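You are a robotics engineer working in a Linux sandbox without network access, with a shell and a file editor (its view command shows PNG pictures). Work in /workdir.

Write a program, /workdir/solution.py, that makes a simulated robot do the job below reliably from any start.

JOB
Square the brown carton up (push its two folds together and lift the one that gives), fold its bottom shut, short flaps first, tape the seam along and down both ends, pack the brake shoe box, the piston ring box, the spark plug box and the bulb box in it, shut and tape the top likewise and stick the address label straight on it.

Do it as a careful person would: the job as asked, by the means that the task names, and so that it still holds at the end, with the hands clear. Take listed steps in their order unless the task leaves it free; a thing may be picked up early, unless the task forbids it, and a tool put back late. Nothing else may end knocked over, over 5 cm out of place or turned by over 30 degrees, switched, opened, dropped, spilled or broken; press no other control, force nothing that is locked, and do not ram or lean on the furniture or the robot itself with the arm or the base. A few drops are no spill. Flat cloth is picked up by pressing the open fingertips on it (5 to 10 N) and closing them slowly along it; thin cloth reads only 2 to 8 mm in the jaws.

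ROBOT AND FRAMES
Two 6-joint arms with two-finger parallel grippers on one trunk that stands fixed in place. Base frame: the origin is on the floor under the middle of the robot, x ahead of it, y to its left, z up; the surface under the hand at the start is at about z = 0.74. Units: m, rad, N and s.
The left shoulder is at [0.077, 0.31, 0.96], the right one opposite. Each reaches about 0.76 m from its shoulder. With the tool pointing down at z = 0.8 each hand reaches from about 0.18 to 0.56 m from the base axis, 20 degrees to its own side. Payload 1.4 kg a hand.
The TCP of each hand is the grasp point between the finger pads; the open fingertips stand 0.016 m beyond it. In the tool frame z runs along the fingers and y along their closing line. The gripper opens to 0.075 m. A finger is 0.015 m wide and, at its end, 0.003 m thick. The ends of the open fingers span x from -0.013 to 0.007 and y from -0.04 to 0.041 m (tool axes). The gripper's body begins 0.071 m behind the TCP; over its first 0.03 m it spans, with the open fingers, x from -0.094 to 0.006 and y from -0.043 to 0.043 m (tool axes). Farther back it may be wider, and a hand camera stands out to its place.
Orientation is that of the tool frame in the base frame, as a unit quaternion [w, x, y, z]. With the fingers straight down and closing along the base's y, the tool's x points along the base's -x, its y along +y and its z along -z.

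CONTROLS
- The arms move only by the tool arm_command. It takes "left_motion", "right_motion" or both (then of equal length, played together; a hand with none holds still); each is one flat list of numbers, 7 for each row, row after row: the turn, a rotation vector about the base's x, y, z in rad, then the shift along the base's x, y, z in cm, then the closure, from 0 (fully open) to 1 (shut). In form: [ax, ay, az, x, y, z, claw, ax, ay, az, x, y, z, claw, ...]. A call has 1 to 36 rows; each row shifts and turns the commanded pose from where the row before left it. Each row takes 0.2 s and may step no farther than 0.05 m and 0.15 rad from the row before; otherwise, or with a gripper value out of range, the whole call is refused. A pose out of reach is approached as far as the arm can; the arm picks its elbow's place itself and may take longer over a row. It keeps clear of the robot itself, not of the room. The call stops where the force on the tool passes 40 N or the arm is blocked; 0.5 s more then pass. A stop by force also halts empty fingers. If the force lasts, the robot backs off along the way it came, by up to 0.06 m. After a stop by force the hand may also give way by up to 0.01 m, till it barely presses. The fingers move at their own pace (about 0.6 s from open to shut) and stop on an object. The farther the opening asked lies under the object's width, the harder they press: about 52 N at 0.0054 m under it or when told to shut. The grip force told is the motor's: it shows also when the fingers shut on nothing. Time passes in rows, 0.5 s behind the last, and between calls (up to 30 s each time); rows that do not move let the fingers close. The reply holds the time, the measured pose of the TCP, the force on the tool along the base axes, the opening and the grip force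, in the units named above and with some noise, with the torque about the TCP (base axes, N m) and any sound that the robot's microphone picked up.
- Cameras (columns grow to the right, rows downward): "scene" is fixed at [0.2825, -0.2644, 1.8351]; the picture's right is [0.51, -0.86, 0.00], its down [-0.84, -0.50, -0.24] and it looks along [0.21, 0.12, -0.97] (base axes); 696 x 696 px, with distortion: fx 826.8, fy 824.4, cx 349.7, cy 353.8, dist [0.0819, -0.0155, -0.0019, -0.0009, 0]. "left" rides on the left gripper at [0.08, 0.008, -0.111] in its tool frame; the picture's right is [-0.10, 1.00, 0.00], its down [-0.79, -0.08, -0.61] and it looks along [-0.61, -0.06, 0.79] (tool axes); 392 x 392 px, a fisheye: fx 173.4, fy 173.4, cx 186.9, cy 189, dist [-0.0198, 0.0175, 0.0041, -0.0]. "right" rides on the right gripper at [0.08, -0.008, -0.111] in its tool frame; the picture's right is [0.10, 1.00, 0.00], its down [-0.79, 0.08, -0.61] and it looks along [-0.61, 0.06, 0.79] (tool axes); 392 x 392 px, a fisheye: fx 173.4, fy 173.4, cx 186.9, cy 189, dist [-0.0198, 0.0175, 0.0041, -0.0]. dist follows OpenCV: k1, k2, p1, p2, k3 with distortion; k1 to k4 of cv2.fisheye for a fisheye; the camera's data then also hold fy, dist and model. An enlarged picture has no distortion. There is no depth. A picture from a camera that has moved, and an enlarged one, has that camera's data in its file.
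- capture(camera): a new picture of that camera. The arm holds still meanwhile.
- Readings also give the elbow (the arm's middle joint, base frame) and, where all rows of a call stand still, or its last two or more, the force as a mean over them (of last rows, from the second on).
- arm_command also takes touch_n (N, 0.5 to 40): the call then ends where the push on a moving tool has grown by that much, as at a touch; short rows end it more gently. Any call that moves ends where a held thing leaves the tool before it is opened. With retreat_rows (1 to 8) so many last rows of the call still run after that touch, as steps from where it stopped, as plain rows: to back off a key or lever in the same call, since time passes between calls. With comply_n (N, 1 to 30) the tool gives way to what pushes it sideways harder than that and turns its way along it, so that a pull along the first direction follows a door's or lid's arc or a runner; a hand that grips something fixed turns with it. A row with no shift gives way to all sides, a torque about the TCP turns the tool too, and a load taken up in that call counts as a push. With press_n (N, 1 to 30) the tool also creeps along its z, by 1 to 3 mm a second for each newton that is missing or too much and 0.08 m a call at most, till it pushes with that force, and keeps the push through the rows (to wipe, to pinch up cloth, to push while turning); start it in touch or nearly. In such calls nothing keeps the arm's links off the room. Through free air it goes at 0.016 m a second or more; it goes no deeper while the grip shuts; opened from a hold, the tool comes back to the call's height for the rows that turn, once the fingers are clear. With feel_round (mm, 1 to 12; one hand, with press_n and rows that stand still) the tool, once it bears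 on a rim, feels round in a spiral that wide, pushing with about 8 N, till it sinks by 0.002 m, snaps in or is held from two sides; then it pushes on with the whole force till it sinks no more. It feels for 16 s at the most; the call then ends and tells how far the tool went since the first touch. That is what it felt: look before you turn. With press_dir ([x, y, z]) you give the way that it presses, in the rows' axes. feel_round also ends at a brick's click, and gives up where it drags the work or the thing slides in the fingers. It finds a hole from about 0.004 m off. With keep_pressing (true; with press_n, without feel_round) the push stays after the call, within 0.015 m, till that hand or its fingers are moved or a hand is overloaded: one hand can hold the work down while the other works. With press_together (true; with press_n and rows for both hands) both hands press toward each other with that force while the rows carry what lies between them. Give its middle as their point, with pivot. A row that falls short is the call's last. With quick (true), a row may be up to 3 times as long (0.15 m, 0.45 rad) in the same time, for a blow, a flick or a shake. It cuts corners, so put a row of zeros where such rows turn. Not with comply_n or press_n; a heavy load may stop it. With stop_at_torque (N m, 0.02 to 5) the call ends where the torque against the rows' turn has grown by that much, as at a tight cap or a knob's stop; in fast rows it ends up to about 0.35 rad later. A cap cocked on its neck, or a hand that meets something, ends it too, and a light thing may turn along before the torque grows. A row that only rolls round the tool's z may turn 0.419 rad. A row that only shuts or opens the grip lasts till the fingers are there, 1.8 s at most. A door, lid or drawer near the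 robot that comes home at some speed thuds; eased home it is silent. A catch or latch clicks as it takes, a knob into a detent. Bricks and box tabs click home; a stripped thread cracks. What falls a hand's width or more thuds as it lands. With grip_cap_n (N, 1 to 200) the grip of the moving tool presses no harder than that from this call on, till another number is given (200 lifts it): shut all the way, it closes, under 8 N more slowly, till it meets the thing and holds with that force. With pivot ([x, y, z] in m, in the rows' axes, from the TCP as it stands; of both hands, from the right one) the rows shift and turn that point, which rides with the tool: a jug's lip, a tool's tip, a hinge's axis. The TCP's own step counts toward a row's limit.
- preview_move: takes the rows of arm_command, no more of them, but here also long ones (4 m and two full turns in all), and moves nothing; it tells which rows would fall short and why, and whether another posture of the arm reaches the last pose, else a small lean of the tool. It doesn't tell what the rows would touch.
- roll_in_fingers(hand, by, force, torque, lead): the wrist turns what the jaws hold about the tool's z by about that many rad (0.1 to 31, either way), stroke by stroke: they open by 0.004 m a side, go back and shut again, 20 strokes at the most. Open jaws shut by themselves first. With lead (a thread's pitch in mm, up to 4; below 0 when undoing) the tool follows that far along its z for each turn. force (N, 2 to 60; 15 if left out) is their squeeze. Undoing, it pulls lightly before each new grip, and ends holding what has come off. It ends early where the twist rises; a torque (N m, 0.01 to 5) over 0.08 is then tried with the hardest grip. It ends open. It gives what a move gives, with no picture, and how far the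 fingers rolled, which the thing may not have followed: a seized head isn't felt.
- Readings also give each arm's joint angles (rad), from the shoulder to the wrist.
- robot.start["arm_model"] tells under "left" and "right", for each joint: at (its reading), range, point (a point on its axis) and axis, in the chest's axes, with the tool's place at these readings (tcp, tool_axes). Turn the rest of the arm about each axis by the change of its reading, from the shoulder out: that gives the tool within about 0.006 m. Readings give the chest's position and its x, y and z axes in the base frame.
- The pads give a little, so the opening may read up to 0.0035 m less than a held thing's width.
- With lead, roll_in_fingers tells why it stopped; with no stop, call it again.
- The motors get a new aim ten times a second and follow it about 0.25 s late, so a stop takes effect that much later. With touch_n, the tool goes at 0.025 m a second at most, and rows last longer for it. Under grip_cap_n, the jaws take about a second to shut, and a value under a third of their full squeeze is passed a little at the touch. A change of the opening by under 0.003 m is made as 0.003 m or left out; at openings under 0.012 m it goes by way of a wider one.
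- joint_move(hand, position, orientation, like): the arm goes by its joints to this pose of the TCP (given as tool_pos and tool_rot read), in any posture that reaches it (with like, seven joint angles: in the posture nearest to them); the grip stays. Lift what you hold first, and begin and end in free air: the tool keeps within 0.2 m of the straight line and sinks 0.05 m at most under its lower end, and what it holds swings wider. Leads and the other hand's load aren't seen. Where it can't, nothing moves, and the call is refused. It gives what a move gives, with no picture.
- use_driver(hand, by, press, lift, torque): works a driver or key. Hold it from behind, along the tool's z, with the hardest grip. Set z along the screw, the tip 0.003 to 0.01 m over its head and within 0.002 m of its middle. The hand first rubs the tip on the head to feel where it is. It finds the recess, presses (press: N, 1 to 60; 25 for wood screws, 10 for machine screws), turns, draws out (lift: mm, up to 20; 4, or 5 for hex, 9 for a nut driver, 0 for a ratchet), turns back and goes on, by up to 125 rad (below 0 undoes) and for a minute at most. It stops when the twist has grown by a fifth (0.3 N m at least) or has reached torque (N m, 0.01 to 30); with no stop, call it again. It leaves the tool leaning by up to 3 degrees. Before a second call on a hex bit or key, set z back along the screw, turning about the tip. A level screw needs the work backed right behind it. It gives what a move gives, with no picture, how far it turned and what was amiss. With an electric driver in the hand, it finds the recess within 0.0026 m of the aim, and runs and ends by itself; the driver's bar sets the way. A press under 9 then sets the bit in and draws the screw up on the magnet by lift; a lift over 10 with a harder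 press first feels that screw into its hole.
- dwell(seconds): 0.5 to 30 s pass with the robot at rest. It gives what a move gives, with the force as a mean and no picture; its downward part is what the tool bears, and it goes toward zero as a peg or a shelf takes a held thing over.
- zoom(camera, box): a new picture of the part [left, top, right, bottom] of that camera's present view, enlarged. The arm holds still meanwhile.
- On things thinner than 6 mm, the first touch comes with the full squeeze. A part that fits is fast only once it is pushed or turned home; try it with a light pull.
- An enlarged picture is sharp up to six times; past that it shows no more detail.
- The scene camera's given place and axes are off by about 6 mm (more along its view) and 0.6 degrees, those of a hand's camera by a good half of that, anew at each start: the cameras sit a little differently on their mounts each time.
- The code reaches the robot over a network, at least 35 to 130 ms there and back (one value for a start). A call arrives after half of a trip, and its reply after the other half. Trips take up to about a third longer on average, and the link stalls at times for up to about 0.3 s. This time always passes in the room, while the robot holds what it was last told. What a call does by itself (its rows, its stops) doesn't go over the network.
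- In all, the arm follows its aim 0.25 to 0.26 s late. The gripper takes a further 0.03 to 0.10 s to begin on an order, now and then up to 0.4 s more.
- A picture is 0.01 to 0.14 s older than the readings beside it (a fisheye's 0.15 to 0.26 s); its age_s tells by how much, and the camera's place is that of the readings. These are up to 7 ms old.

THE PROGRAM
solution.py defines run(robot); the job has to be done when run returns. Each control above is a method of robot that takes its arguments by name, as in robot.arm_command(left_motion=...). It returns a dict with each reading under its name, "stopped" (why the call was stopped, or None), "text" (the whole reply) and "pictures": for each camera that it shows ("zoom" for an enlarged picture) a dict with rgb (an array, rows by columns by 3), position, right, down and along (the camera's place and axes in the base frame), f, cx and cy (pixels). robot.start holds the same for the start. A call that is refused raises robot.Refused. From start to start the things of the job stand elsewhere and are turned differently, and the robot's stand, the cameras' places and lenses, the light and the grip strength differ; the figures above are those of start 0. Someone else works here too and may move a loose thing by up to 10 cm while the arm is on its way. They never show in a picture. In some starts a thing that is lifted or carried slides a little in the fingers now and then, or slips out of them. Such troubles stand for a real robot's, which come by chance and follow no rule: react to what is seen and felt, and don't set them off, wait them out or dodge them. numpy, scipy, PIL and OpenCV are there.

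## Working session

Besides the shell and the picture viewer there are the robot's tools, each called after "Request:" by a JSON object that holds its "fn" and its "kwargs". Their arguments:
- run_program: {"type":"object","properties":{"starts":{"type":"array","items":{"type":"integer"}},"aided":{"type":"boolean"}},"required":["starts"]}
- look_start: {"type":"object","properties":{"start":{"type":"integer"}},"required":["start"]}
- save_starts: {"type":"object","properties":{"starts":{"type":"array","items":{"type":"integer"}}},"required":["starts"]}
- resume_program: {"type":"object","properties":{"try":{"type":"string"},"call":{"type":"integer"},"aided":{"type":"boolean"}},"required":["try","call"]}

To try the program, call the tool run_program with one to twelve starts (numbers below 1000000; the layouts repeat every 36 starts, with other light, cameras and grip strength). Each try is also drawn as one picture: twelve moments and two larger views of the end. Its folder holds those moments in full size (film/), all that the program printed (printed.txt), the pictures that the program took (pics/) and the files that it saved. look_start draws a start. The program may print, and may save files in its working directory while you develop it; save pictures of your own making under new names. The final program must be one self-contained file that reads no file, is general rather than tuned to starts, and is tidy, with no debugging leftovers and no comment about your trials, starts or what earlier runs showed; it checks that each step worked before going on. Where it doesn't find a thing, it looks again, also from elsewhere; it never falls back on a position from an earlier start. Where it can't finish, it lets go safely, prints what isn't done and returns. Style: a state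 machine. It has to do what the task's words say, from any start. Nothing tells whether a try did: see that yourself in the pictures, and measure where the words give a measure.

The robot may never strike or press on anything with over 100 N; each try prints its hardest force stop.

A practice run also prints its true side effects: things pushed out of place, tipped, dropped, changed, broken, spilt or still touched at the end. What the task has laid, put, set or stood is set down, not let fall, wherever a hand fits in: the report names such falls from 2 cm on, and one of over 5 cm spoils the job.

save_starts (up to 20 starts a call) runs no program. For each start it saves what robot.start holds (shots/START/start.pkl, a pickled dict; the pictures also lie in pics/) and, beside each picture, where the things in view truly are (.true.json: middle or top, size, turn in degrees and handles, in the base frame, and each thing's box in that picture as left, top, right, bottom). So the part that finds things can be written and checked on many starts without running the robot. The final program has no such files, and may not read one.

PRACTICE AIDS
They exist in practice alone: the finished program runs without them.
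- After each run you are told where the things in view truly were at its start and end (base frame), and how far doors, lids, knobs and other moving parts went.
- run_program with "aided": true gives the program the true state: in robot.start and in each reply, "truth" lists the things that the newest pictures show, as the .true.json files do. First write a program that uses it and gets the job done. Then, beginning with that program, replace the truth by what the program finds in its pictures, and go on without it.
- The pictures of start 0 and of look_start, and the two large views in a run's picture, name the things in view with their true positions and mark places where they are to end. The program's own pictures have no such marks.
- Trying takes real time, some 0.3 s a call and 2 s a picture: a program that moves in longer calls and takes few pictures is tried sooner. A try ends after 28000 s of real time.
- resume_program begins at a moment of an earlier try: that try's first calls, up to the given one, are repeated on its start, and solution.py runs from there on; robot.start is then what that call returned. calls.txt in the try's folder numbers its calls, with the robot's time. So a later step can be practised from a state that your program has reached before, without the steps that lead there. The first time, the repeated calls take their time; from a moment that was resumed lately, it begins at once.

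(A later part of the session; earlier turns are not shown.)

```bash
cd /workdir && cat vis.py; cat tmp/off.py; cat tmp/t32.py
```

```text
from plan import *
from copy import copy

import cv2
from scipy.ndimage import map_coordinates
from scipy.optimize import least_squares

# --------------------------------------------------------------------------
# Pictures
# --------------------------------------------------------------------------
HUES = {    # direction and half width in degrees, least and most strength, in logs of red and blue over green
    'table': (-170, 40, 0.1, 0.42), 'card': (-60, 18, 0.19, 9), 'red': (-14, 13, 0.35, 9),
    'yellow': (-88, 9, 0.5, 9), 'green': (-143, 17, 0.42, 9), 'blue': (138, 24, 0.3, 9), 'white': (0, 180, 0, 0.14)}
TABLE_TINT = vec(-0.22, 0, -0.05)
CELL = 0.002                  # of maps of the table
CORNERS = np.array(list(product((-0.5, 0.5), repeat=3)))
RIDGES = np.array([(i, j) for i in range(8) for j in range(i) if i ^ j in (1, 2, 4)])


def corners(block):
    return block.centre + (CORNERS * block.size) @ block.R.T


def hides(block, eye, points):
    """Whether the block lies between the eye and each point."""
    start, ways = (eye - block.centre) @ block.R, (points - eye) @ block.R + 1e-12
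    bounds = np.array([(side * block.size - start) / ways for side in (-0.5, 0.5)])
    return bounds.min(0).max(-1) < np.minimum(bounds.max(0).min(-1), 1)


def sample(image, pixels, order=1, outside=0):
    return map_coordinates(image, (pixels[..., 1], pixels[..., 0]), order=order, cval=outside)


class Lens:
    """Where a camera stands and how it maps the room to pixels."""

    def __init__(self, picture):
        self.position = np.array(picture['position'], float)
        self.R = frame(picture['along'], np.array(picture['right']))
        self.focal, self.centre = vec(picture['f'], picture.get('fy', picture['f'])), vec(picture['cx'], picture['cy'])
        self.fisheye = picture.get('model') == 'fisheye'
        self.dist = vec(*picture.get('dist', ()), 0, 0, 0, 0, 0)[:5]

    def moved(self, turn, pivot, shift):
        lens = copy(self)
        lens.position, lens.R = pivot + shift + turn @ (self.position - pivot), turn @ self.R
        return lens

    def project(self, points):
        d = (points - self.position) @ self.R
        if self.fisheye:
            aside = np.linalg.norm(d[..., :2], axis=-1, keepdims=True) + 1e-12
            angle = np.minimum(np.arctan2(aside, d[..., 2:]), 1.7)
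            flat = d[..., :2] / aside * angle * np.polyval([*self.dist[3::-1], 1], angle ** 2)
        else:
            k1, k2, p1, p2, k3 = self.dist
            flat = d[..., :2] / np.maximum(d[..., 2:], 0.02)
            r2 = np.minimum((flat ** 2).sum(-1, keepdims=True), 1)
            flat = flat * (np.polyval([k3, k2, k1, 1], r2) + 2 * flat @ [[p2], [p1]]) + r2 * (p2, p1)
        return self.centre + self.focal * flat

    def scale(self, points):
        """Pixels to a metre at these points."""
        return self.focal[0] / np.linalg.norm(points - self.position, axis=-1)


class View:
    """A picture with its lens, its colours told apart, and the parts in which the robot hides the room."""

    def __init__(self, rgb, lens):
        self.lens = lens
        rgb = cv2.GaussianBlur(rgb.astype(np.float32), (0, 0), 0.7) + 3
        self.rgb = rgb * np.exp(-self.table_tint(rgb)).astype(np.float32)
        red, green, blue = np.log(self.rgb).transpose(2, 0, 1)
        self.hue = np.degrees(np.arctan2(blue - green, red - green))
        self.strength = np.hypot(red - green, blue - green)
        self.shape, self.masks = green.shape, {}
        self.hidden = (self.rgb.max(2) < 12).astype(np.uint8)

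    def table_tint(self, rgb):
        """The camera's colour cast, told from the table."""
        pixels = self.lens.project(np.array(list(product(np.arange(0.3, 0.66, 0.01), np.arange(-0.6, 0.3, 0.01), [TABLE]))))
        logs = np.log(np.column_stack([sample(plane, pixels, 0, 1) for plane in rgb.transpose(2, 0, 1)]))
        tints = (logs - logs[:, 1:2] - TABLE_TINT)[logs[:, 1] > 3.5]
        tint = ZERO
        for reach in (0.15, 0.1, 0.07, 0.05):
            near = np.linalg.norm(tints - tint, axis=1) < reach
            tint = np.median(tints[near], axis=0) if near.sum() > 30 else tint
        return tint

    def mask(self, colour):
        if colour not in self.masks:
            hue, spread, least, most = HUES[colour]
            mask = (abs(wrap(self.hue - hue)) <= spread) & (self.strength >= least) & (self.strength < most)
            bright = 1.5 * np.median(self.rgb[..., 1][self.mask('table') > 0]) if colour == 'white' else 22
            self.masks[colour] = (mask & (self.rgb.max(2) > bright)).astype(np.float32)
        return self.masks[colour]

    def shade(self, colour):
        """How much of a colour each pixel holds; unlike the mask it mixes evenly across an edge."""
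        if colour == 'white':
            return self.rgb.min(2)
        hue = HUES[colour][0]
        return self.rgb @ np.float32((cos(hue), -cos(hue) - sin(hue), sin(hue)))

    def paint(self, image, points, value=1, lens=None):
        """Fills the convex hull of some points of the room."""
        pixels = np.clip((lens or self.lens).project(points), -2000, 2000)
        cv2.fillConvexPoly(image, cv2.convexHull(np.int32(16 * pixels)), value, shift=4)

    def cover(self, blocks, lens=None):
        image = np.zeros(self.shape, np.uint8)
        for block in blocks:
            ends = corners(block)[RIDGES]
            self.paint(image, np.linspace(ends[:, 0], ends[:, 1], 5 if self.lens.fisheye else 2).reshape(-1, 3), 1, lens)
        return image

    def evidence(self, colour):
        """For each pixel, how much it speaks for a thing of this colour being there."""
        return (1.3 * self.mask(colour) - 0.3 - 0.7 * self.mask('table')) * (1 - self.hidden)

    def map(self, image, height, low, high):
        """An image as it would lie at a height, between two corners of the table."""
        grid = np.meshgrid(*(np.arange(a, b, CELL) for a, b in zip(low, high)), [height], indexing='ij')
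        return sample(image, self.lens.project(np.stack(grid, -1)[:, :, 0]))

    def rims(self, colour, height, low, high):
        """The outlines of the patches of a colour as they would lie at a height, the largest first."""
        cells = np.uint8(self.map(self.mask(colour) * (1 - self.hidden), height, low, high) > 0.5)
        cells = cv2.morphologyEx(cells, cv2.MORPH_CLOSE, np.ones((3, 3), np.uint8))
        cells = cv2.morphologyEx(cells, cv2.MORPH_OPEN, np.ones((3, 3), np.uint8))
        rims = cv2.findContours(cells, cv2.RETR_EXTERNAL, cv2.CHAIN_APPROX_NONE)[0]
        return [np.float32(low + CELL * rim[:, 0, ::-1]) for rim in sorted(rims, key=cv2.contourArea, reverse=True)]

    def patches(self, colour, height, low, high):
        """The patches of a colour as flat blocks with x the long way."""
        rectangles = map(cv2.minAreaRect, self.rims(colour, height, low, high))
        return [Block(vec(*centre, height), vec(max(size) + CELL, min(size) + CELL, 0),
                      rot(Z, wrap(yaw + 90 * (size[1] > size[0]), 180))) for centre, size, yaw in rectangles]

    def match(self, model, colour, start, steps, rounds=4):
        """Climbs to the numbers for which the model's blocks cover the most of a colour and the least of others."""
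        evidence = self.evidence(colour)

        def worth(x):
            cover = self.cover(model(x))
            return cv2.mean(evidence, cover)[0] * cv2.countNonZero(cover)

        x, best = np.array(start, float), worth(start)
        for scale in 0.5 ** np.arange(rounds):
            before = -np.inf
            while best > before:
                before = best
                for step in scale * np.vstack([np.diag(steps), -np.diag(steps)]):
                    value = worth(x + step)
                    if value > best + 1:
                        x, best = x + step, value
        return x, best

    def share(self, blocks, colour):
        """How much of what can be seen of the blocks has a colour."""
        seen = self.cover(blocks) & ~self.hidden
        return cv2.mean(self.mask(colour), seen)[0] if cv2.countNonZero(seen) > 20 else 0.0


class Outline:
    """Points on the outline of a thing in a view, and where the picture shows that outline to be."""

    def __init__(self, view, lens, blocks, colour, before, reach):
        owners, places, ways = [], [], []
        for index, block in enumerate(blocks):
            facing = (lens.position - block.centre) @ block.R
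            for i, j in RIDGES:
                middle, way = (CORNERS[i] + CORNERS[j]) / 2 * block.size, (CORNERS[i] - CORNERS[j]) * block.size
                seen = ((facing - middle) * np.sign(middle + 1e-9 * (CORNERS[i] + CORNERS[j])) > 0).sum()
                count = int(min(norm(way) * lens.scale(block.centre) / 4, 6 + norm(way) / 0.012))
                if count and seen == 1:
                    places += list(middle + np.linspace(-0.5, 0.5, 2 * count + 1)[1::2, None] * way)
                    owners, ways = owners + [index] * count, ways + [unit(block.R @ way)] * count
        self.owners, self.places = np.array(owners, int), np.reshape(places, (-1, 3))
        points = self.points(blocks)
        pixels = lens.project(points)
        along = lens.project(points + 0.001 * np.reshape(ways, (-1, 3))) - pixels
        normals = along[:, ::-1] * (1, -1) / (np.linalg.norm(along, axis=1, keepdims=True) + 1e-9)
        cover = view.cover(blocks, lens)
        ahead, behind = (sample(cover, pixels + side * 2 * normals, 0) for side in (1, -1))
        normals[ahead > 0] *= -1
        steps = np.arange(-reach - 2.5, reach + 3, 0.5)
        lines = pixels[:, None] + steps[:, None] * normals[:, None]
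        blind = sample(view.hidden | view.cover(before, lens), lines, 0, 1)
        shade, mask = sample(view.shade(colour), lines), sample(view.mask(colour), lines)
        falls = np.maximum(shade[:, 3:-5] - shade[:, 5:-3], 0)
        likely = mask[:, :-8] * (1 - 0.9 * mask[:, 8:]) * (1 - (blind[:, :-8] | blind[:, 8:]))
        low, peak, high = falls[:, :-2], falls[:, 1:-1], falls[:, 2:]
        worth = peak * likely[:, 1:-1] * (peak >= np.maximum(low, high))
        best = np.arange(len(worth)), np.argmax(worth * np.exp(-(steps[5:-5] / reach) ** 2 / 2), axis=1)
        offsets = steps[5:-5][best[1]] + (0.25 * (high - low) / (2 * peak - low - high + 1e-6))[best]
        wanted = (ahead != behind) & (blind[:, len(steps) // 2] == 0)
        found = wanted & (worth[best] > 0.3 * peak[best]) & (peak[best] > 3)
        self.offsets = offsets[found]
        self.met = (abs(self.offsets) < 2).sum() / (wanted.sum() + 3)     # the share of it that is where it should be
        self.owners, self.places, self.normals = self.owners[found], self.places[found], normals[found]
        self.pixels = pixels[found] + self.offsets[:, None] * self.normals

    def points(self, blocks):
        centres, axes = np.array([block.centre for block in blocks]), np.array([block.R for block in blocks])
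        return centres[self.owners] + np.einsum('nij,nj->ni', axes[self.owners], self.places)

    def errors(self, lens, blocks):
        return ((lens.project(self.points(blocks)) - self.pixels) * self.normals).sum(1)


def adjust(scene, start, spread, reaches, outlines=None):
    """Finds the numbers for which the outlines fit. For any numbers, scene gives a list of sightings:
    the view, its lens, a thing's blocks, its colour, and the blocks that hide it."""
    x, given = np.array(start, float), outlines
    for reach in reaches:
        outlines = given or [Outline(*sighting, reach) for sighting in scene(x)]

        def errors(trial):
            pixels = np.concatenate([outline.errors(*sighting[1:3]) for outline, sighting in zip(outlines, scene(trial))])
            soft = 0.25 * reach + 0.3
            return np.r_[soft * np.sign(pixels) * np.sqrt(np.log1p((pixels / soft) ** 2)), 2 * (trial - start) / spread]

        x = least_squares(errors, x, x_scale=spread, max_nfev=8, xtol=1e-3, ftol=1e-3).x
    return x, outlines
"""offline helpers"""
import sys; sys.path.insert(0,'/workdir')
from dev import *
from builtins import print
import json,time,warnings; warnings.simplefilter('ignore')
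class Bot:
    def __init__(s,start): s.start=start; s.pic=None
    def capture(s,camera): return {'pictures':{camera:s.pic or s.start['pictures'][camera]}}
    def zoom(s,camera,box): return {'pictures':{'zoom':s.pic}}
def eye_for(n):
    st=pickle.load(open('/workdir/shots/%d/start.pkl'%n,'rb')); st.pop('text',None); a=Arms(Bot(st)); return Eye(a)
def truth(n,cam='scene'): return {t['name']:t for t in json.load(open('/workdir/shots/%d/pics/000_%s.true.json'%(n,cam)))['things']}
SF=pickle.load(open('/workdir/tmp/scenefit.pkl','rb'))
def true_mount(e,n):
    x=SF[n]; x=x[0] if isinstance(x,tuple) else x; R=e.scene.R; e.mounts['scene']=np.r_[R.T@x[:3],R.T@x[3:6]]
def replay(e,r,hand=None):
    for h,q,w,c in zip(e.arms.hands,r['q'],r['w'],r['carried']): h.q,h.width,h.carried=q,w,c
    e.arms.robot.pic={**r['pic'],'rgb':cv2.imdecode(r['pic']['rgb'],1)}
    return e.view(hand and getattr(e.arms,hand))
def draw(view,blocks,k=1,colour=(0,255,0),im=None):
    if im is None: im=cv2.resize(np.clip(view.rgb*(1-0.3*view.hidden[...,None])+30*view.hidden[...,None]*np.array([1,0,1]),0,255).astype(np.uint8)[...,::-1],None,fx=k,fy=k)
    for b in blocks:
        for a,c in corners(b)[RIDGES]:
            cv2.polylines(im,[np.int32(((view.lens.project(np.linspace(a,c,6))+0.5)*k-0.5)*16)],False,colour,1,cv2.LINE_AA,4)
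    return im
def sheet(ims,cols,size,f='/workdir/tmp/a.png'):
    ims=[cv2.resize(i,(size,size),interpolation=cv2.INTER_AREA) for i in ims]
    while len(ims)%cols: ims.append(ims[0]*0)
    cv2.imwrite(f,np.vstack([np.hstack(ims[i:i+cols]) for i in range(0,len(ims),cols)]))
def restore(st,r):
    e=eye_for(st%36); e.mounts,e.edges=r['mounts'],r['edges']; e.arms.wait=lambda t:None
    for h,d in zip(e.arms.hands,r['flaws']): h.offsets,h.base,h.stance=d
    return e,replay(e,r,r['hand'])
def look(run,st,n): return min(records('/workdir/runs/%s_start%d/looks.pkl'%(run,st)),key=lambda r:abs(r['n']-n))
def logs(run,st): return list(records('/workdir/runs/%s_start%d/log2.pkl'%(run,st)))
import sys; sys.path.insert(0,'/workdir/tmp')
from off import *
L,R=Hand('left'),Hand('right'); L.other,R.other=R,L; L.q=L.angles(Aim(vec(.22,.5,1),tool(50,30))); R.q=L.q.copy()
box=Box((.39,-.11),15,UPSIDE_DOWN)
for pose in GUN_POSES[1:]:
  roll=pose[0]
  for yaw in range(0,360,45):
    gun=gun_at((.48,-.52),yaw,pose); assert roll_of(gun)==roll
    def merit(way):
        grip, goal = way
        aims = [on_handle(place, grip).by(up * Z) for place in (gun, goal) for up in (0, 0.06)]
        return min(ease(R, aims, box.blocks() + reel(gun)), 0.7)
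    goals = [gun_at((x, y), yw, GUN_LET_GO[roll]) for x, y, yw in product((0.43, 0.48), (-0.5, -0.55), range(0, 360, 20))]
    t=time.time(); w=max(product([rot(X, -roll) @ grip for grip in CARRY_GRIPS], goals), key=merit); a=on_handle(w[1],w[0])
    print(roll,yaw,'%.2f'%merit(w),mm(w[1].centre),round(bearing(w[1].R[:,0])),'floor',mm(R.each_gap(R.angles(a),[],0.06,alone=True)[0]),a.R[:,2].round(2),'%.1fs'%(time.time()-t))
```

```bash
cd /workdir && cat dev.py
```

```text
from job import *
import pickle,glob,os,sys,io,cv2
np.set_printoptions(precision=3,suppress=True,linewidth=170)
def print(*a):
    with open('out.txt','a') as f: f.write(' '.join(str(x).replace('array','').replace('np.float64','') for x in a)+'\n')
import time; T0=time.time()
def mm(v): return np.round(np.asarray(v)*1000).astype(int)
def project(pic,P):
    d=np.atleast_2d(P)-pic['position']; x=d@pic['right'];y=d@pic['down'];z=d@pic['along']
    m=pic.get('model'); fy=pic.get('fy',pic['f'])
    if m=='fisheye':
        r=np.hypot(x,y)+1e-12; t=np.arctan2(r,z); k=pic['dist']; td=t*(1+k[0]*t**2+k[1]*t**4+k[2]*t**6+k[3]*t**8); a,b=x/r*td,y/r*td
    else:
        a,b=x/z,y/z
        if m=='radial':
            k1,k2,p1,p2,k3=pic['dist']; r2=a*a+b*b; g=1+k1*r2+k2*r2*r2+k3*r2**3
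            a,b=a*g+2*p1*a*b+p2*(r2+2*a*a),b*g+p1*(r2+2*b*b)+2*p2*a*b
    return np.column_stack([pic['cx']+pic['f']*a,pic['cy']+fy*b])
def _make(name):
    c=globals()[name]; return c.__new__(c)
class Pk(pickle.Pickler):
    def persistent_id(s,o):
        if type(o).__name__ in ('Aim','Block','Box','Tube','Grasp'): return (type(o).__name__,vars(o))
class Un(pickle.Unpickler):
    def persistent_load(s,p): o=_make(p[0]); o.__dict__.update(p[1]); return o
def records(f):
    with open(f,'rb') as fh:
        while fh.peek(1): yield Un(fh).load()
class Dev(Arms):
    def __init__(s,robot):
        s.errs=[]; s.T={}; s.n=0; s.cam=robot.start.get('pictures',{}).get('scene'); s.seen=[]; s.quiet=True; s.job=None; s.saved=None; s.eye_saved=None; s.watch=None
        super().__init__(robot); s.n=0
        if s.clock>0:
            best=[]
            for f in sorted(glob.glob('/workdir/runs/*/log2.pkl'),key=lambda f:int(f[14:-9].split('_')[0]))[::-1][:40]:
                for e in records(f):
                    if abs(e['t']-s.clock)<31: best.append((np.abs(np.array(e['q'])-[h.q for h in s.hands]).max()+0.01*abs(e['t']-s.clock),-len(best),f,e))
            d,_,f,e=min(best); print('resumed',f[14:-9],e['n'],e['job']['state'],'dt %.2f d %.3f'%(e['t']-s.clock,d))
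            s.T={**e['T'],**s.T}; s.saved=e['job']; s.source=f; s.n=e['n']; s.cam=e['cam']; s.eye_saved=e.get('eye')
            for h,d in zip(s.hands,e.get('flaws',())): h.offsets,h.base,h.stance=d
            for h,d in zip(s.hands,e['h']): h.sent,h.sense,h.trim,h.load,h.aim,h.carried=d
    def read(s,r):
        s.n+=1
        if 'clock' in r: s.clock=r['clock']
        if 'left_force' in r: s.last=r
        if r.get('stopped'): print('  #%d'%s.n,r['stopped'][:60],s.F(s.left).round(),s.F(s.right).round())
        for p in r.get('pictures',{}).values(): s.picture=p
        for t in r.get('truth',[]): s.T[t['name'].replace('brown carton ','')]=t
        s.seen=[t['name'].replace('brown carton ','') for t in r.get('truth',[])]
        extra=[l for l in r.get('text','').split('\n') if 'sound' in l or 'heard' in l or 'thud' in l or 'out of reach' in l]
        extra=[l for l in extra if 'rip' not in l]
        if extra: print('  #%d'%s.n,*extra)
        return super().read(r)
    def log(s):
        with open('log2.pkl','ab') as f:
            Pk(f).dump(dict(t=s.clock,n=s.n,F=[s.F(h) for h in s.hands],w=[h.width for h in s.hands],T=s.T,seen=s.seen,job={k:(v[0].name,*v[1:]) if k=='held' and v else v for k,v in vars(s.job).items() if k not in ('arms','eye','left','right','hands','view')},flaws=[(h.offsets,h.base,h.stance) for h in s.hands],q=[h.q for h in s.hands],cam=s.cam and {k:v for k,v in s.cam.items() if k!='rgb'},
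                eye=s.job.eye.memory(),h=[(h.sent,h.sense,h.trim,h.load,h.aim,h.carried) for h in s.hands]))
    def play(s,commands,**o):
        for h,c in commands.items():
            q=np.array([x[0] for x in c]); ov=np.maximum(JOINT_LOW-q,q-JOINT_HIGH).max(0)
            if ov.max()>0.03: print('  #%d !limit'%(s.n+1),h.name,np.round(np.degrees(np.maximum(ov,0))))
        try: super().play(commands,**o)
        finally:
            s.log()
            if not s.quiet: s.show(*commands)
    def F(s,h): return np.array(s.last[h.name+'_force'])
    def show(s,*hs):
        print('#%d'%s.n,*['%s%s e%s F%s%s'%(h.name[0],mm(h.point(h.aim.at)),mm(h.point(h.aim.at)-h.aim.point),np.round(s.F(h)).astype(int),' w%.1f'%(h.width*1000) if 0.0005<h.width<0.074 else '') for h in hs],s.watch(s) if s.watch else '')
    def snap(s,cam='scene'):
        p=s.read(s.robot.capture(camera=cam))['pictures'][cam]
        if cam=='scene': s.cam=p
        s.log(); return p
    def wait(s,t): s.read(s.robot.dwell(seconds=t)); s.log()
    def look(s,P,half=0.2,cam='scene'):
        if cam=='scene':
            if s.cam is None: s.snap()
            c=s.cam
        else:
            h=getattr(s,cam); R=h.R; sg=h.side
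            c=dict(position=h.point(vec(.08,.008*sg,-.111)),right=R@[-.1*sg,1,0],down=R@[-.79,-.08*sg,-.61],along=R@[-.61,-.06*sg,.79],f=173.4,cx=190,cy=190,model='fisheye',dist=[0,0,0,0])
        u,v=project(c,P)[0]; W=696 if cam=='scene' else 392
        a=min(W/2,half*c['f']/norm(np.array(P)-c['position'])); u=np.clip(u,a,W-a); v=np.clip(v,a,W-a)
        r=s.read(s.robot.zoom(camera=cam,box=[int(u-a),int(v-a),int(u+a),int(v+a)]))['pictures']['zoom']; s.log(); return r
def cpose(b):
    """middle of the front wall, carton axes (u,t,n), opening angle"""
    th=[b.T[n]['now'] if n!='back wall' else 180-b.T[n]['now'] for n in ('left wall','right wall','back wall') if n in b.seen] or [b.T['left wall']['now']]
    t=th[0]; e=vec(cos(t),0,sin(t)); m=vec(-sin(t),0,cos(t)); A=vec(-.12,0,.00175); B=A+.24*X
    M={'brown carton':('centre',0*X),'left wall':('centre',A+.085*e+.00175*m),'right wall':('centre',B+.085*e-.00175*m),'back wall':('centre',A+.17*e+.12*X+.00175*Z)}
    for s,nm in ((-1,'bottom'),(1,'top')):
        M['front %s flap'%nm]=('pivot',s*.0507*Y); M['back %s flap'%nm]=('pivot',M['back wall'][1]+s*.0507*Y)
        for k in ('left','right'): M['%s %s flap'%(k,nm)]=('pivot',M[k+' wall'][1]+s*.0468*Y)
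    ns=[n for n in M if n in b.seen]
    if len(ns)<3: ns=[n for n in M if n in b.T]
    P=np.array([M[n][1] for n in ns]); Q=np.array([b.T[n][M[n][0]] for n in ns])
    R=Rotation.align_vectors(Q-Q.mean(0),P-P.mean(0))[0].as_matrix()
    return Q.mean(0)-R@P.mean(0),R,t
def cmid(b):
    O,R,t=cpose(b); return O+R@vec(.085*cos(t),0,.00175+.085*sin(t)),R
def cs(b):
    O,R,t=cpose(b); return ' '.join(['C',str(mm(cmid(b)[0])),'y%.0f p%.0f'%(bearing(R[:,0])+90,np.degrees(np.arccos(np.clip(-R[2,1],-1,1))))+(' r%.0f'%np.degrees(np.arcsin(R[2,0])) if abs(R[2,0])>0.03 else '')+(' th%.0f'%t if abs(t-89)>3 else ''),' '.join('%s=%d%s'%(''.join(w[0] for w in n.split()[:2]),t['now'],'' if n in b.seen else '?') for n,t in sorted(b.T.items()) if 'flap' in n and abs(t['now'])>2.5 and not (b.job.strokes>0 and 'bottom' in n and t['now']>87))])
def true_carton(b,guess=None):
    O,R,t=cpose(b); c=cmid(b)[0]
    if abs(R[2,1])<0.7:
        f=R[:,1]*np.sign(R[0,1]); return Tube(O if R[2,2]>0 and t<80 or t>100 else c-(0.085*cos(t)*R[:,0]*np.sign(R[2,2])),bearing(f),t if t>2.5 else 0,b.job.strokes>0)
    up='bottom' if R[2,1]<0 else 'top'; n=R[:,2]; want=heading(guess.yaw if guess else 0); sg=np.sign(n@want)
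    yaw=bearing(n*sg); yaw=yaw if guess is None else guess.yaw+wrap(yaw-guess.yaw)
    B=Box(c,yaw,UPSIDE_DOWN if up=='bottom' else UPRIGHT)
    lr=('left','right') if R[:,0]@B.a<0 else ('right','left'); nf=('front','back') if sg>0 else ('back','front')
    for k,nm in zip(SIDES,lr+nf): B.angle[k]=b.T['%s %s flap'%(nm,up)]['now']
    return B
def true_block(t): return Block(t['centre'],t['size'],rot(Z,t['yaw']))
def true_label(b):
    t=b.T['address label']; return Block(t['centre'],LABEL,rot(Z,t['yaw']+90))
class DevEye(Eye):
    def __init__(s,b):
        if b.saved: b.robot.start['pictures']={'scene':b.cam or next(records(b.source.replace('log2','looks')))['pic']}
        super().__init__(b); b.cam={k:v for k,v in b.robot.start['pictures']['scene'].items() if k!='rgb'}
    def memory(s): return dict(mounts=s.mounts,edges=s.edges)
    def keep(s,what,view,**k):
        b=s.arms
        with open('looks.pkl','ab') as f: Pk(f).dump(dict(what=what,n=b.n,pic=view.pic,hand=view.taken[1] and view.taken[1].name,state=b.job.state,T=b.T,seen=b.seen,mounts=s.mounts,edges=s.edges,
            flaws=[(h.offsets,h.base,h.stance) for h in b.hands],q=[h.q for h in b.hands],w=[h.width for h in b.hands],carried=[h.carried for h in b.hands],**k))
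    def label_near(s,view,label):
        r=super().label_near(view,label); t=s.arms.T.get('address label')
        print(' #%d label'%s.arms.n,r and mm(r.centre),r and t and 'e%s %.0f'%(mm(r.centre-t['centre']),wrap(place_of(r)[2]-t['yaw']-90,180))); return r
    def view(s,hand=None,around=None):
        v=super().view(hand,around); v.pic=dict(s.arms.picture); v.pic['rgb']=cv2.imencode('.png',v.pic['rgb'])[1]; s.keep('view',v); s.arms.log(); return v
    def calibrate(s,views,things):
        super().calibrate(views,things); x,res=s.report; s.off=np.r_[np.mean([p[:2]-s.arms.T[k]['centre'][:2] for k,p in zip(things,x[42:].reshape(-1,3)) if k in s.arms.T] or [(0,0)],0),0]
        print('  cal',list(things)[-2:],len(things),'n%d worst %.1f'%(len(res),max(np.median(abs(r)) for r in res)),'off',mm(s.off[:2]),'edges',mm(s.edges))
    def carton(s,view,*g):
        c=super().carton(view,*g); b=s.arms
        with open('fits.pkl','ab') as f: Pk(f).dump(dict(n=b.n,guesses=g,found=c))
        t=''
        if c and 'left wall' in b.T:
            r=true_carton(b,c); t='e%s %.0f %s'%(mm(c.c-r.c)[:2],c.yaw-r.yaw,cs(b))
        print(' #%d'%b.n,c and '%s%s y%.0f %s'%(type(c).__name__[0],mm(c.c[:2]),c.yaw,'%.0f'%c.angle if isinstance(c,Tube) else '/'.join('%.0f'%a for a in c.angle.values())),'q%.1f %.1f'%s.quality,t); return c
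    def gun(s,view):
        g=super().gun(view); t=s.arms.T.get('red tape gun')
        if view.taken[1]: print(' #%d gun'%s.arms.n,g and mm(g.centre[:2]),g and t and 'e%s %.0f'%(mm(g.centre-t['centre'])[:2],wrap(place_of(g)[2]-t['yaw'])))
        return g
class DevJob(Job):
    def __getattribute__(s,name):
        if name!='state' and name==object.__getattribute__(s,'__dict__').get('state'):
            b=s.arms; print('==',name,'#%d'%b.n,'t%.0f'%b.clock,'r%.0f'%((time.time()-T0)/60)); b.quiet=name not in s.loud; b.watch=cs if 'left wall' in b.T else None; b.log()
            if name==s.until and s.strokes>=s.after or s.setbacks>s.most: raise StopIteration
        return object.__getattribute__(s,name)
def start(robot,eye=None):
    b=Dev(robot); j=b.job=DevJob(b,DevEye(b))
    if b.saved:
        vars(j).update(b.saved)
        if j.__dict__.get('held'): j.held=(getattr(b,j.held[0]),*j.held[1:])
    if b.eye_saved: vars(j.eye).update(b.eye_saved)
    return b,j
def steps(b,j,until=None,loud=(),after=0,most=9):
    import traceback
    j.until,j.loud,j.after,j.most=until,loud,after,most
    try: j.run(); b.log(); print('== end #%d t%.0f'%(b.n,b.clock))
    except StopIteration: pass
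    except Exception: print('#%d'%b.n,traceback.format_exc()[-700:])
def gun_true(b):
    g=b.T['red tape gun']; G=b.right.R@TAPE_GRIP.T
    a=unit(G@[-.093,-.018,0]); t=unit(np.array(g['handles'][0])-g['centre']); G=turned(np.cross(a,t))@G
    return np.array(g['centre']),G
def gs(b):
    B=true_carton(b,b.job.carton); c,G=gun_true(b); p=c+G@ROLLER-B.c-CARD*Z
    return 'roller %s lean %.0f side %.0f %.0f'%(mm([p@B.a,p@B.f,p[2]]),48-np.degrees(np.arctan2(-G[2,0],-G[:,0]@B.a)),np.degrees(np.arcsin(G[2,2])),np.degrees(np.arcsin(G[:,2]@B.a)))+('' if 'red tape gun' in b.seen else '(old)')
def first_state(): pass
```

```bash
cd /workdir && cat arm.py
```

```text
from contextlib import suppress

import numpy as np
from scipy.spatial.transform import Rotation

# --------------------------------------------------------------------------
# Geometry
# --------------------------------------------------------------------------
X, Y, Z = np.eye(3)
ZERO = np.zeros(3)
TABLE = 0.74


class Trouble(Exception):
    """A step did not work out."""


def vec(*numbers):
    return np.array(numbers, float)


def norm(v):
    return float(np.linalg.norm(v))


def unit(v):
    return np.asarray(v, float) / (norm(v) or 1)


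def sin(degrees):
    return np.sin(np.radians(degrees))


def cos(degrees):
    return np.cos(np.radians(degrees))


def wrap(degrees, period=360.0):
    return (degrees + period / 2) % period - period / 2


def heading(degrees):
    return vec(cos(degrees), sin(degrees), 0)


def bearing(v):
    return float(np.degrees(np.arctan2(v[1], v[0])))


def about(axis, radians):
    """The matrix of a turn about a unit axis, or a stack of them for many angles."""
    x, y, z = axis
    k = np.array([[0, -z, y], [z, 0, -x], [-y, x, 0]])
    radians = np.asarray(radians)[..., None, None]
    return np.eye(3) + np.sin(radians) * k + (1 - np.cos(radians)) * (k @ k)


def rot(axis, degrees):
    return about(unit(axis), np.radians(degrees))


def turned(rotvec):
    return about(unit(rotvec), norm(rotvec)) if norm(rotvec) > 1e-12 else np.eye(3)


def rotvec(matrix):
    return Rotation.from_matrix(matrix).as_rotvec()


def frame(z, x):
    """The axes whose z is given and whose x lies as near to x as it can."""
    z = unit(z)
    x = unit(x - z * (x @ z))
    return np.column_stack([x, np.cross(z, x), z])


def tool(azimuth, tilt, roll=0.0):
    """Fingers down, raised by tilt toward azimuth and rolled about themselves."""
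    return rot(Z, azimuth) @ rot(Y, -tilt) @ frame(-Z, -X) @ rot(Z, roll)


class Block:
    """A box in the room."""

    def __init__(self, centre, size, R=np.eye(3)):
        self.centre, self.size, self.R = np.asarray(centre, float), np.asarray(size, float), R

    def distance(self, points):
        d = abs((points - self.centre) @ self.R) - self.size / 2
        return np.linalg.norm(np.maximum(d, 0), axis=-1) + np.minimum(d.max(-1), 0)

    def moved(self, centre, turn=np.eye(3)):
        return Block(centre, self.size, turn @ self.R)


# --------------------------------------------------------------------------
# The arms
# --------------------------------------------------------------------------
JOINT_LOW = vec(-2.583, -1.536, 0.48, -1.536, 0.035, -2.059)
JOINT_HIGH = vec(3.019, 2.059, 3.054, 1.536, 3.107, 2.059)
STIFFNESS = vec(80, 80, 80, 10, 10, 10)                    # N m / rad
DEAD_BAND = vec(0.006, 0.019, 0.017, 0.018, 0.013, 0.012)  # rad, from friction
DROOP = vec(0, -0.003, -0.003, 0, 0, 0)                    # rad
SOFTNESS = 0.003                                           # m / N, roughly
MOST_GIVE = 0.112                                          # a command farther off counts as blocked
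TIP = vec(-0.002, 0, 0.016)                                # the fingertips, tool axes
OPEN, SHUT = 0.0, 1.0
FINGER_BALLS = np.array(    # x, y, z, radius in tool axes, with the jaws shut
    [(x, side * r, z, r) for side in (1, -1)
     for x, z, r in ((-0.003, 0.011, 0.004), (-0.004, -0.008, 0.007), (-0.003, -0.035, 0.009),
                     (-0.035, -0.025, 0.007), (-0.065, -0.055, 0.007))])
HAND_BALLS = np.array(
    [(x, y, z, 0.008) for x in (-0.088, -0.044, 0.0) for y in (-0.037, 0, 0.037) for z in (-0.078, -0.098)]
    + [(0.03, 0, -0.125, 0.012), (0.055, 0, -0.125, 0.014), (0.08, 0, -0.111, 0.02),
       (-0.044, 0, -0.125, 0.035), (-0.044, 0, -0.166, 0.038), (-0.044, 0, -0.2, 0.038)])
BULK_BALLS = np.array(      # the hand as the robot sees it when it keeps its arms apart
    [(-0.009, 0, -0.009, 0.012), (-0.015, 0, -0.048, 0.034), (-0.037, 0, -0.09, 0.062),
     (-0.048, 0, -0.166, 0.066), (0.071, 0, -0.097, 0.026)])
NOTHING = np.zeros((0, 4))
BODY = [Block((0, 0, 0.72), (0.31, 0.84, 0.3)), Block((-0.02, 0, 1.1), (0.12, 0.12, 0.6)),
        Block((0.05, 0.3, 0.92), (0.13, 0.13, 0.2)), Block((0.05, -0.3, 0.92), (0.13, 0.13, 0.2))]


def closure(width):
    return float(np.clip(1 - width / 0.075, 0, 1))


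def opening(grip):
    return 0.075 * (1 - grip)


class Chain:
    """The kinematics of an arm. Its flaws are the joints' offsets, and the shift and the turn of its base."""

    def __init__(self, side, flaws=np.zeros(12)):
        self.side, self.offsets = side, flaws[:6]
        self.base, self.stance = vec(0.06, 0.3 * side, 0.96) + flaws[6:9], turned(flaws[9:12])

    def chain(self, q):
        """Position and axes of the tool, and each joint's point and axis (for one q or many)."""
        s = self.side
        steps = ((0.02, 0, 0), (0, 0, 0.264), (0.245, 0, 0.06), (0.074, 0, 0),
                 (0, 0, 0), (0.1663, 0, -0.044))
        axes = (-s * Z, Y, Y, Y, s * Z, -s * X)
        q = q + self.offsets - vec(0, 0, np.pi / 2, 0, np.pi / 2, 0)
        p, R, points, ways = self.base + 0 * q[..., :3], self.stance, [], []
        for i, (axis, step) in enumerate(zip(axes, steps)):
            R = R @ about(axis, q[..., i])
            points.append(p)
            ways.append(R @ axis)
            p = p + R @ step
        return p, R @ np.column_stack([-Z, Y, X]), np.stack(points, -2), np.stack(ways, -2)

    def solve(self, p, R):
        """Joint angles for one pose or many, limits aside; too far a pose gives a stretched arm."""
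        x, z = R[..., 0] @ self.stance, R[..., 2] @ self.stance
        d = (p - self.base) @ self.stance - 0.1663 * z - 0.044 * x
        azimuth = np.arctan2(d[..., 1], d[..., 0])
        out = about(Z, azimuth) @ X
        aside = np.clip(z[..., 1] * out[..., 0] - z[..., 0] * out[..., 1], -1, 1)
        pitch = np.arctan2(-z[..., 2], (z * out).sum(-1))
        r, h = (d * out).sum(-1) - 0.02 - 0.074 * np.cos(pitch), d[..., 2] + 0.074 * np.sin(pitch)
        upper, fore = 0.264, np.hypot(0.245, 0.06)
        bend = np.arccos(np.clip((r * r + h * h - upper ** 2 - fore ** 2) / (2 * upper * fore), -1, 1))
        q2 = np.arctan2(r, h) - np.arctan2(fore * np.sin(bend), upper + fore * np.cos(bend))
        q3 = bend + np.arctan2(0.06, 0.245)
        q4 = wrap(pitch - q2 - q3 + np.pi / 2, 2 * np.pi)
        q5 = np.pi / 2 + self.side * np.arcsin(aside)
        x0 = -np.sin(pitch)[..., None] * out - np.cos(pitch)[..., None] * Z
        q6 = -self.side * np.arctan2((x * np.cross(z, x0)).sum(-1), (x * x0).sum(-1))
        return np.stack([-self.side * azimuth, q2, q3, q4, q5, q6], -1) - self.offsets


class Hand(Chain):
    """One arm as it truly is, with what it was last told and what it reads."""

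    def __init__(self, name):
        super().__init__(1 if name == 'left' else -1)
        self.name = name
        self.told = Chain(self.side)  # the arm as the robot takes it to be
        self.q = None                 # joint angles as read
        self.width = None             # opening as read
        self.reading = None           # position, orientation and joint angles as the robot tells them
        self.sent = None              # commanded position and axes
        self.aim = None               # where it is meant to be
        self.sense = np.zeros(6)      # the way each joint last slid
        self.trim = np.zeros(6)       # learnt correction of the command
        self.load = (0.0, ZERO)       # weight and centre of what it carries
        self.carried = NOTHING        # balls that stand in for what it carries
        self.other = None

    def amend(self, flaws):
        q = self.angles(self.aim)
        super().__init__(self.side, flaws)
        self.aim = self.aim_at(q, self.aim.grip)

    def placed(self, q, own, radii):
        """Centres and radii of the hand's own balls and of eight that stand in for the arm."""
        p, R, joints, _ = self.chain(q)
        shoulder, elbow, wrist, beyond = (joints[..., i:i + 1, :] for i in (1, 2, 3, 4))
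        upper = shoulder + vec(0.45, 0.75)[:, None] * (elbow - shoulder)
        fore = elbow + vec(0, 0.25, 0.5, 0.75, 1)[:, None] * (wrist - elbow)
        centres = p[..., None, :] + own[:, :3] @ np.swapaxes(R, -1, -2)
        return np.concatenate([centres, upper, fore, (wrist + beyond) / 2], -2), np.r_[own[:, 3], radii]

    def balls(self, q, width):
        fingers = FINGER_BALLS + np.outer(np.sign(FINGER_BALLS[:, 1]), vec(0, width / 2, 0, 0))
        return self.placed(q, np.vstack([fingers, HAND_BALLS, self.carried]), (0.05, 0.05, 0.05, 0.045, 0.04, 0.04, 0.04, 0.04))

    def apart(self, q, other_q):
        """The gap between the two arms."""
        (centres, radii), (others, their_radii) = (
            hand.placed(angles, np.vstack([BULK_BALLS, hand.carried]), (0.07, 0.07, 0.045, 0.056, 0.054, 0.05, 0.04, 0.06))
            for hand, angles in ((self, q), (self.other, other_q)))
        distances = np.linalg.norm(centres[..., :, None, :] - others[..., None, :, :], axis=-1)
        return (distances - radii[:, None] - their_radii).min((-1, -2))

    def each_gap(self, q, blocks, width, floor=TABLE, alone=False):
        """The gaps to the floor, to each part of the robot and to each block, for one q or many."""
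        centres, radii = self.balls(q, width)
        gaps = [(centres[..., 2] - radii).min(-1) - floor] + ([] if alone else [self.apart(q, self.other.q) - 0.025])
        gaps += [(part.distance(centres[..., :-8, :]) - radii[:-8]).min(-1) - 0.01 for part in BODY]
        return np.stack(gaps + [(block.distance(centres) - radii).min(-1) for block in blocks], -1)

    def gaps(self, *args, **options):
        return self.each_gap(*args, **options).min(-1)

    def route(self, goal, blocks, margin=0.03):
        """Joint angles by way of which the arm gets to the goal with room to spare."""
        ends = np.array([self.angles(self.aim), self.angles(goal)])
        width = max(self.width, opening(goal.grip if goal.grip is not None else self.aim.grip))
        at_ends = self.each_gap(ends, blocks, width)
        chance = np.random.default_rng(0)
        best, spread = ends[0] + vec(1, 2)[:, None] / 3 * (ends[1] - ends[0]), 0.0
        for spread in (0.0, 0.25, 0.5, 0.25, 0.12):
            vias = best + spread * chance.normal(size=(100 if spread else 1, 2, 6)) * vec(1, 1, 1, 1, 1, 0.4)
            vias = np.clip(np.concatenate([best[None], vias]), JOINT_LOW + 0.05, JOINT_HIGH - 0.05)
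            knots = np.concatenate([0 * vias[:, :1] + ends[0], vias, 0 * vias[:, :1] + ends[1]], 1)
            q = np.concatenate([np.linspace(knots[:, i], knots[:, i + 1], 9, axis=1) for i in range(3)], 1)
            strides = np.linalg.norm(np.diff(q, axis=1, prepend=q[:, :1]) * vec(4, 4, 4, 2, 2, 1) / 10, axis=-1)
            gone = np.cumsum(strides, 1)[..., None]
            wanted = np.minimum(margin, np.minimum(at_ends[0] + 0.2 * gone, at_ends[1] + 0.2 * (gone[:, -1:] - gone)))
            lack = np.maximum(wanted - self.each_gap(q, blocks, width) - 0.003, 0).max((1, 2))
            pick = np.argmin(gone[:, -1, 0] + 50 * lack)
            best = vias[pick]
            if spread == 0 and lack[pick] == 0:
                break
        if lack[pick] > margin:
            raise Trouble('there is no free way for the %s hand' % self.name)
        return best

    def aim_at(self, q, grip=None):
        p, R = self.chain(q)[:2]
        return Aim(p + R @ TIP, R, grip)

    def angles(self, aim):
        return self.solve(aim.point - aim.R @ aim.at, aim.R)

    def command(self, aim):
        """The joint command under which the soft arm holds this aim, friction aside."""
        q = self.angles(aim)
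        p, R, points, ways = self.chain(q)
        weight, centre = self.load
        torque = (np.cross(aim.point - points, aim.push) + aim.twist
                  + np.cross(p + R @ centre - points, weight * Z))
        give = (torque * ways).sum(1) / STIFFNESS
        return q + give * min(1, MOST_GIVE / (norm(self.chain(q + give)[0] - p) + 1e-9)) + DROOP

    @property
    def R(self):
        return self.chain(self.q)[1]

    def point(self, at=TIP):
        """Where a point that rides with the tool is."""
        p, R = self.chain(self.q)[:2]
        return p + R @ at


class Aim:
    """A pose of a hand, given by the place of the tool's point `at`, and its push there."""

    def __init__(self, point, R, grip=None, push=ZERO, at=TIP, twist=ZERO):
        self.point, self.R, self.grip = np.asarray(point, float), R, grip
        self.push, self.at, self.twist = push, at, twist

    def but(self, **changes):
        return Aim(**{**vars(self), **changes})

    def by(self, shift, **changes):
        return self.but(point=self.point + shift, **changes)

    def about(self, at):
        """The same pose, told by another point of the tool."""
        point = self.point + self.R @ (at - self.at)
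        return self.but(point=point, at=at, twist=self.twist + np.cross(self.point - point, self.push))

    def toward(self, other, share):
        a = self.about(other.at)
        mixed = {k: getattr(a, k) + share * (getattr(other, k) - getattr(a, k))
                 for k in ('point', 'push', 'twist')}
        return other.but(R=turned(share * rotvec(other.R @ a.R.T)) @ a.R, **mixed)


class Arms:
    """Moves both hands along lists of aims, making up for their softness and friction."""

    def __init__(self, robot):
        self.robot = robot
        self.rips = 0                 # how often tape has been heard coming off the roll
        self.left, self.right = self.hands = Hand('left'), Hand('right')
        self.left.other, self.right.other = self.right, self.left
        self.read(robot.start)
        for hand in self.hands:
            self.restart(hand, OPEN)

    def read(self, reply):
        self.rips += sum(line.count('rip') for line in reply.get('text', '').splitlines() if line.startswith('heard'))
        for hand in self.hands:
            if hand.name + '_tool_pos' in reply:
                hand.reading = [list(reply[hand.name + key]) for key in ('_tool_pos', '_tool_rot', '_joint angles')]
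                position, (w, x, y, z), _ = hand.reading
                hand.q = hand.told.solve(np.array(position), Rotation.from_quat([x, y, z, w]).as_matrix())
                hand.width = reply[hand.name + '_gripper_width']
        return reply

    @staticmethod
    def restart(hand, grip):
        """Takes up from where a stop has left the hand."""
        hand.sent = hand.told.chain(hand.q)[:2]
        hand.aim = Aim(hand.point(), hand.R, grip)
        hand.sense, hand.trim = np.zeros(6), np.zeros(6)

    def move(self, left=None, right=None, speed=0.12, rate=40.0, hold=0, free=0, **options):
        """Each hand goes through its aims, both in step (m/s, degrees/s); the first `free` by the joints."""
        plans = {hand: aims if isinstance(aims, list) else [aims]
                 for hand, aims in zip(self.hands, (left, right)) if aims is not None}
        steps = {hand: [] for hand in plans}
        for i in range(max(map(len, plans.values()))):
            legs = {}
            for hand, aims in plans.items():
                a, b = steps[hand][-1] if i else hand.aim, aims[min(i, len(aims) - 1)]
                legs[hand] = a, b.but(grip=a.grip) if b.grip is None else b
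            count = max(self.rows_for(a, b, speed, rate) for a, b in legs.values())
            for hand, (a, b) in legs.items():
                qa, qb = hand.angles(a), hand.angles(b)
                if np.maximum(JOINT_LOW - qb, qb - JOINT_HIGH).max() > 0.35:
                    raise Trouble('an aim lies beyond the joints of the %s arm' % hand.name)
                for share in np.arange(1, count + 1) / count:
                    step = a.toward(b, share)
                    if i < free:
                        p, step.R = hand.chain(qa + share * (qb - qa))[:2]
                        step.point = p + step.R @ step.at
                    steps[hand].append(step)
        commands = {hand: self.commands(hand, steps[hand]) for hand in plans}
        self.play({hand: c + c[-1:] * hold for hand, c in commands.items()}, **options)

    @staticmethod
    def rows_for(a, b, speed, rate):
        a = a.about(b.at)
        seconds = max(norm(b.point - a.point + SOFTNESS * (b.push - a.push)) / speed,
                      np.degrees(norm(rotvec(b.R @ a.R.T))) / rate, norm(b.push - a.push) / 15)
        return max(1, int(np.ceil(seconds / 0.2 - 1e-6)))

    @staticmethod
    def commands(hand, steps):
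        """Joint commands that lead each joint by its dead band the way it is to slide."""
        commands, before = [], hand.angles(hand.aim)
        for step in steps:
            q = hand.angles(step)
            hand.sense = np.clip(hand.sense + (q - before) / 0.002, -1, 1)
            commands.append((hand.command(step) + hand.sense * DEAD_BAND + hand.trim, step.grip))
            before = q
        hand.aim = steps[-1]
        return commands

    def play(self, commands, **options):
        rows = {hand: [] for hand in commands}
        for entries in zip(*commands.values()):
            shifts = {}
            for hand, (q, grip) in zip(commands, entries):
                p, R = hand.told.chain(np.clip(q, JOINT_LOW + 0.004, JOINT_HIGH - 0.004))[:2]
                shifts[hand] = rotvec(R @ hand.sent[1].T), p - hand.sent[0], grip
                hand.sent = p, R
            parts = 1 + int(max(max(norm(turn) / 0.145, norm(shift) / 0.048) for turn, shift, _ in shifts.values()))
            for hand, (turn, shift, grip) in shifts.items():
                rows[hand] += [[*(turn / parts), *(100 * shift / parts), grip]] * parts
        short = set()
        for first in range(0, len(next(iter(rows.values()))), 36):
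            motions = {hand.name + '_motion': [float(x) for row in rows[hand][first:first + 36] for x in row]
                       for hand in rows}
            reply = self.read(self.robot.arm_command(**motions, **options))
            if reply['stopped']:
                for hand in rows:
                    self.restart(hand, motions[hand.name + '_motion'][-1])
                raise Trouble('a move was cut short: ' + reply['stopped'][:110])
            short |= {hand for hand in rows if hand.name + ' hand out of reach' in reply['text']}
        for hand in short:
            self.anchor(hand)
        for hand in short:
            if norm(hand.point(hand.aim.at) - hand.aim.point) > 0.035 or norm(hand.aim.push) > 0:
                self.restart(hand, hand.aim.grip)
                raise Trouble('the %s hand does not get to its aim' % hand.name)

    def anchor(self, hand):
        """A command that was stopped or fell short lies somewhere unknown, so it is set anew to where the hand is."""
        hand.sent = hand.told.chain(hand.q)[:2]
        position, orientation, like = hand.reading
        with suppress(self.robot.Refused):
            self.read(self.robot.joint_move(hand=hand.name, position=position, orientation=orientation, like=like))

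    @staticmethod
    def learn(*hands, gain=0.8):
        """Adds what a hand still lacks of its aim to its further commands."""
        for hand in hands:
            hand.trim = hand.trim + gain * (hand.angles(hand.aim) - hand.q)

    def settle(self, *hands):
        """In free air, takes out what is left between the aim and the readings."""
        for _ in range(3):
            self.wait(0.5)
            commands = {}
            for hand in hands:
                if norm(hand.point(hand.aim.at) - hand.aim.point) > 0.0025:
                    error = np.clip(hand.angles(hand.aim) - hand.q, -0.04, 0.04)
                    hand.sense = np.where(abs(error) > 0.15 * DEAD_BAND, np.sign(error), hand.sense)
                    hand.trim = hand.trim + error
                    commands[hand] = [(hand.command(hand.aim) + hand.sense * DEAD_BAND + hand.trim, hand.aim.grip)] * 2
            if not commands:
                return
            self.play(commands)

    def go(self, hand, *aims, **options):
        self.move(**{hand.name: list(aims)}, **options)

    def travel(self, hand, goal, blocks, *then, **options):
        """Round the blocks to the goal, and from there straight on through further aims."""
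        vias = [hand.aim_at(q, goal.grip) for q in hand.route(goal, blocks)]
        self.go(hand, *vias, goal, *then, free=3, **{'speed': 0.25, 'rate': 60, **options})

    def shift(self, hand, by, **options):
        self.go(hand, hand.aim.by(by), **options)

    def wait(self, seconds):
        self.read(self.robot.dwell(seconds=seconds))

    def grip(self, hand, grip, **options):
        self.go(hand, hand.aim.but(grip=grip), hold=3, **options)


def scores(hand, p, R, blocks=(), width=0.0, floor=-1.0):
    """For each pose: 1 where the joints and the hand have all the room they need, below 0 where they have none."""
    q = hand.solve(p, R)
    joints = np.degrees(np.minimum((q - JOINT_LOW) * (1, 1, 0.6, 1, 1, 1), JOINT_HIGH - q).min(-1)) / 20
    free = hand.gaps(q, blocks, width, floor, alone=True) / 0.015
    return np.minimum(np.minimum(joints, free), 1) + 0.05 * np.minimum(joints, 2)


def ease(hand, aims, blocks=()):
    """The worst score among the aims."""
    p, R = np.array([aim.point - aim.R @ aim.at for aim in aims]), np.array([aim.R for aim in aims])
    return float(scores(hand, p, R, blocks, max(opening(aim.grip) for aim in aims)).min())
```

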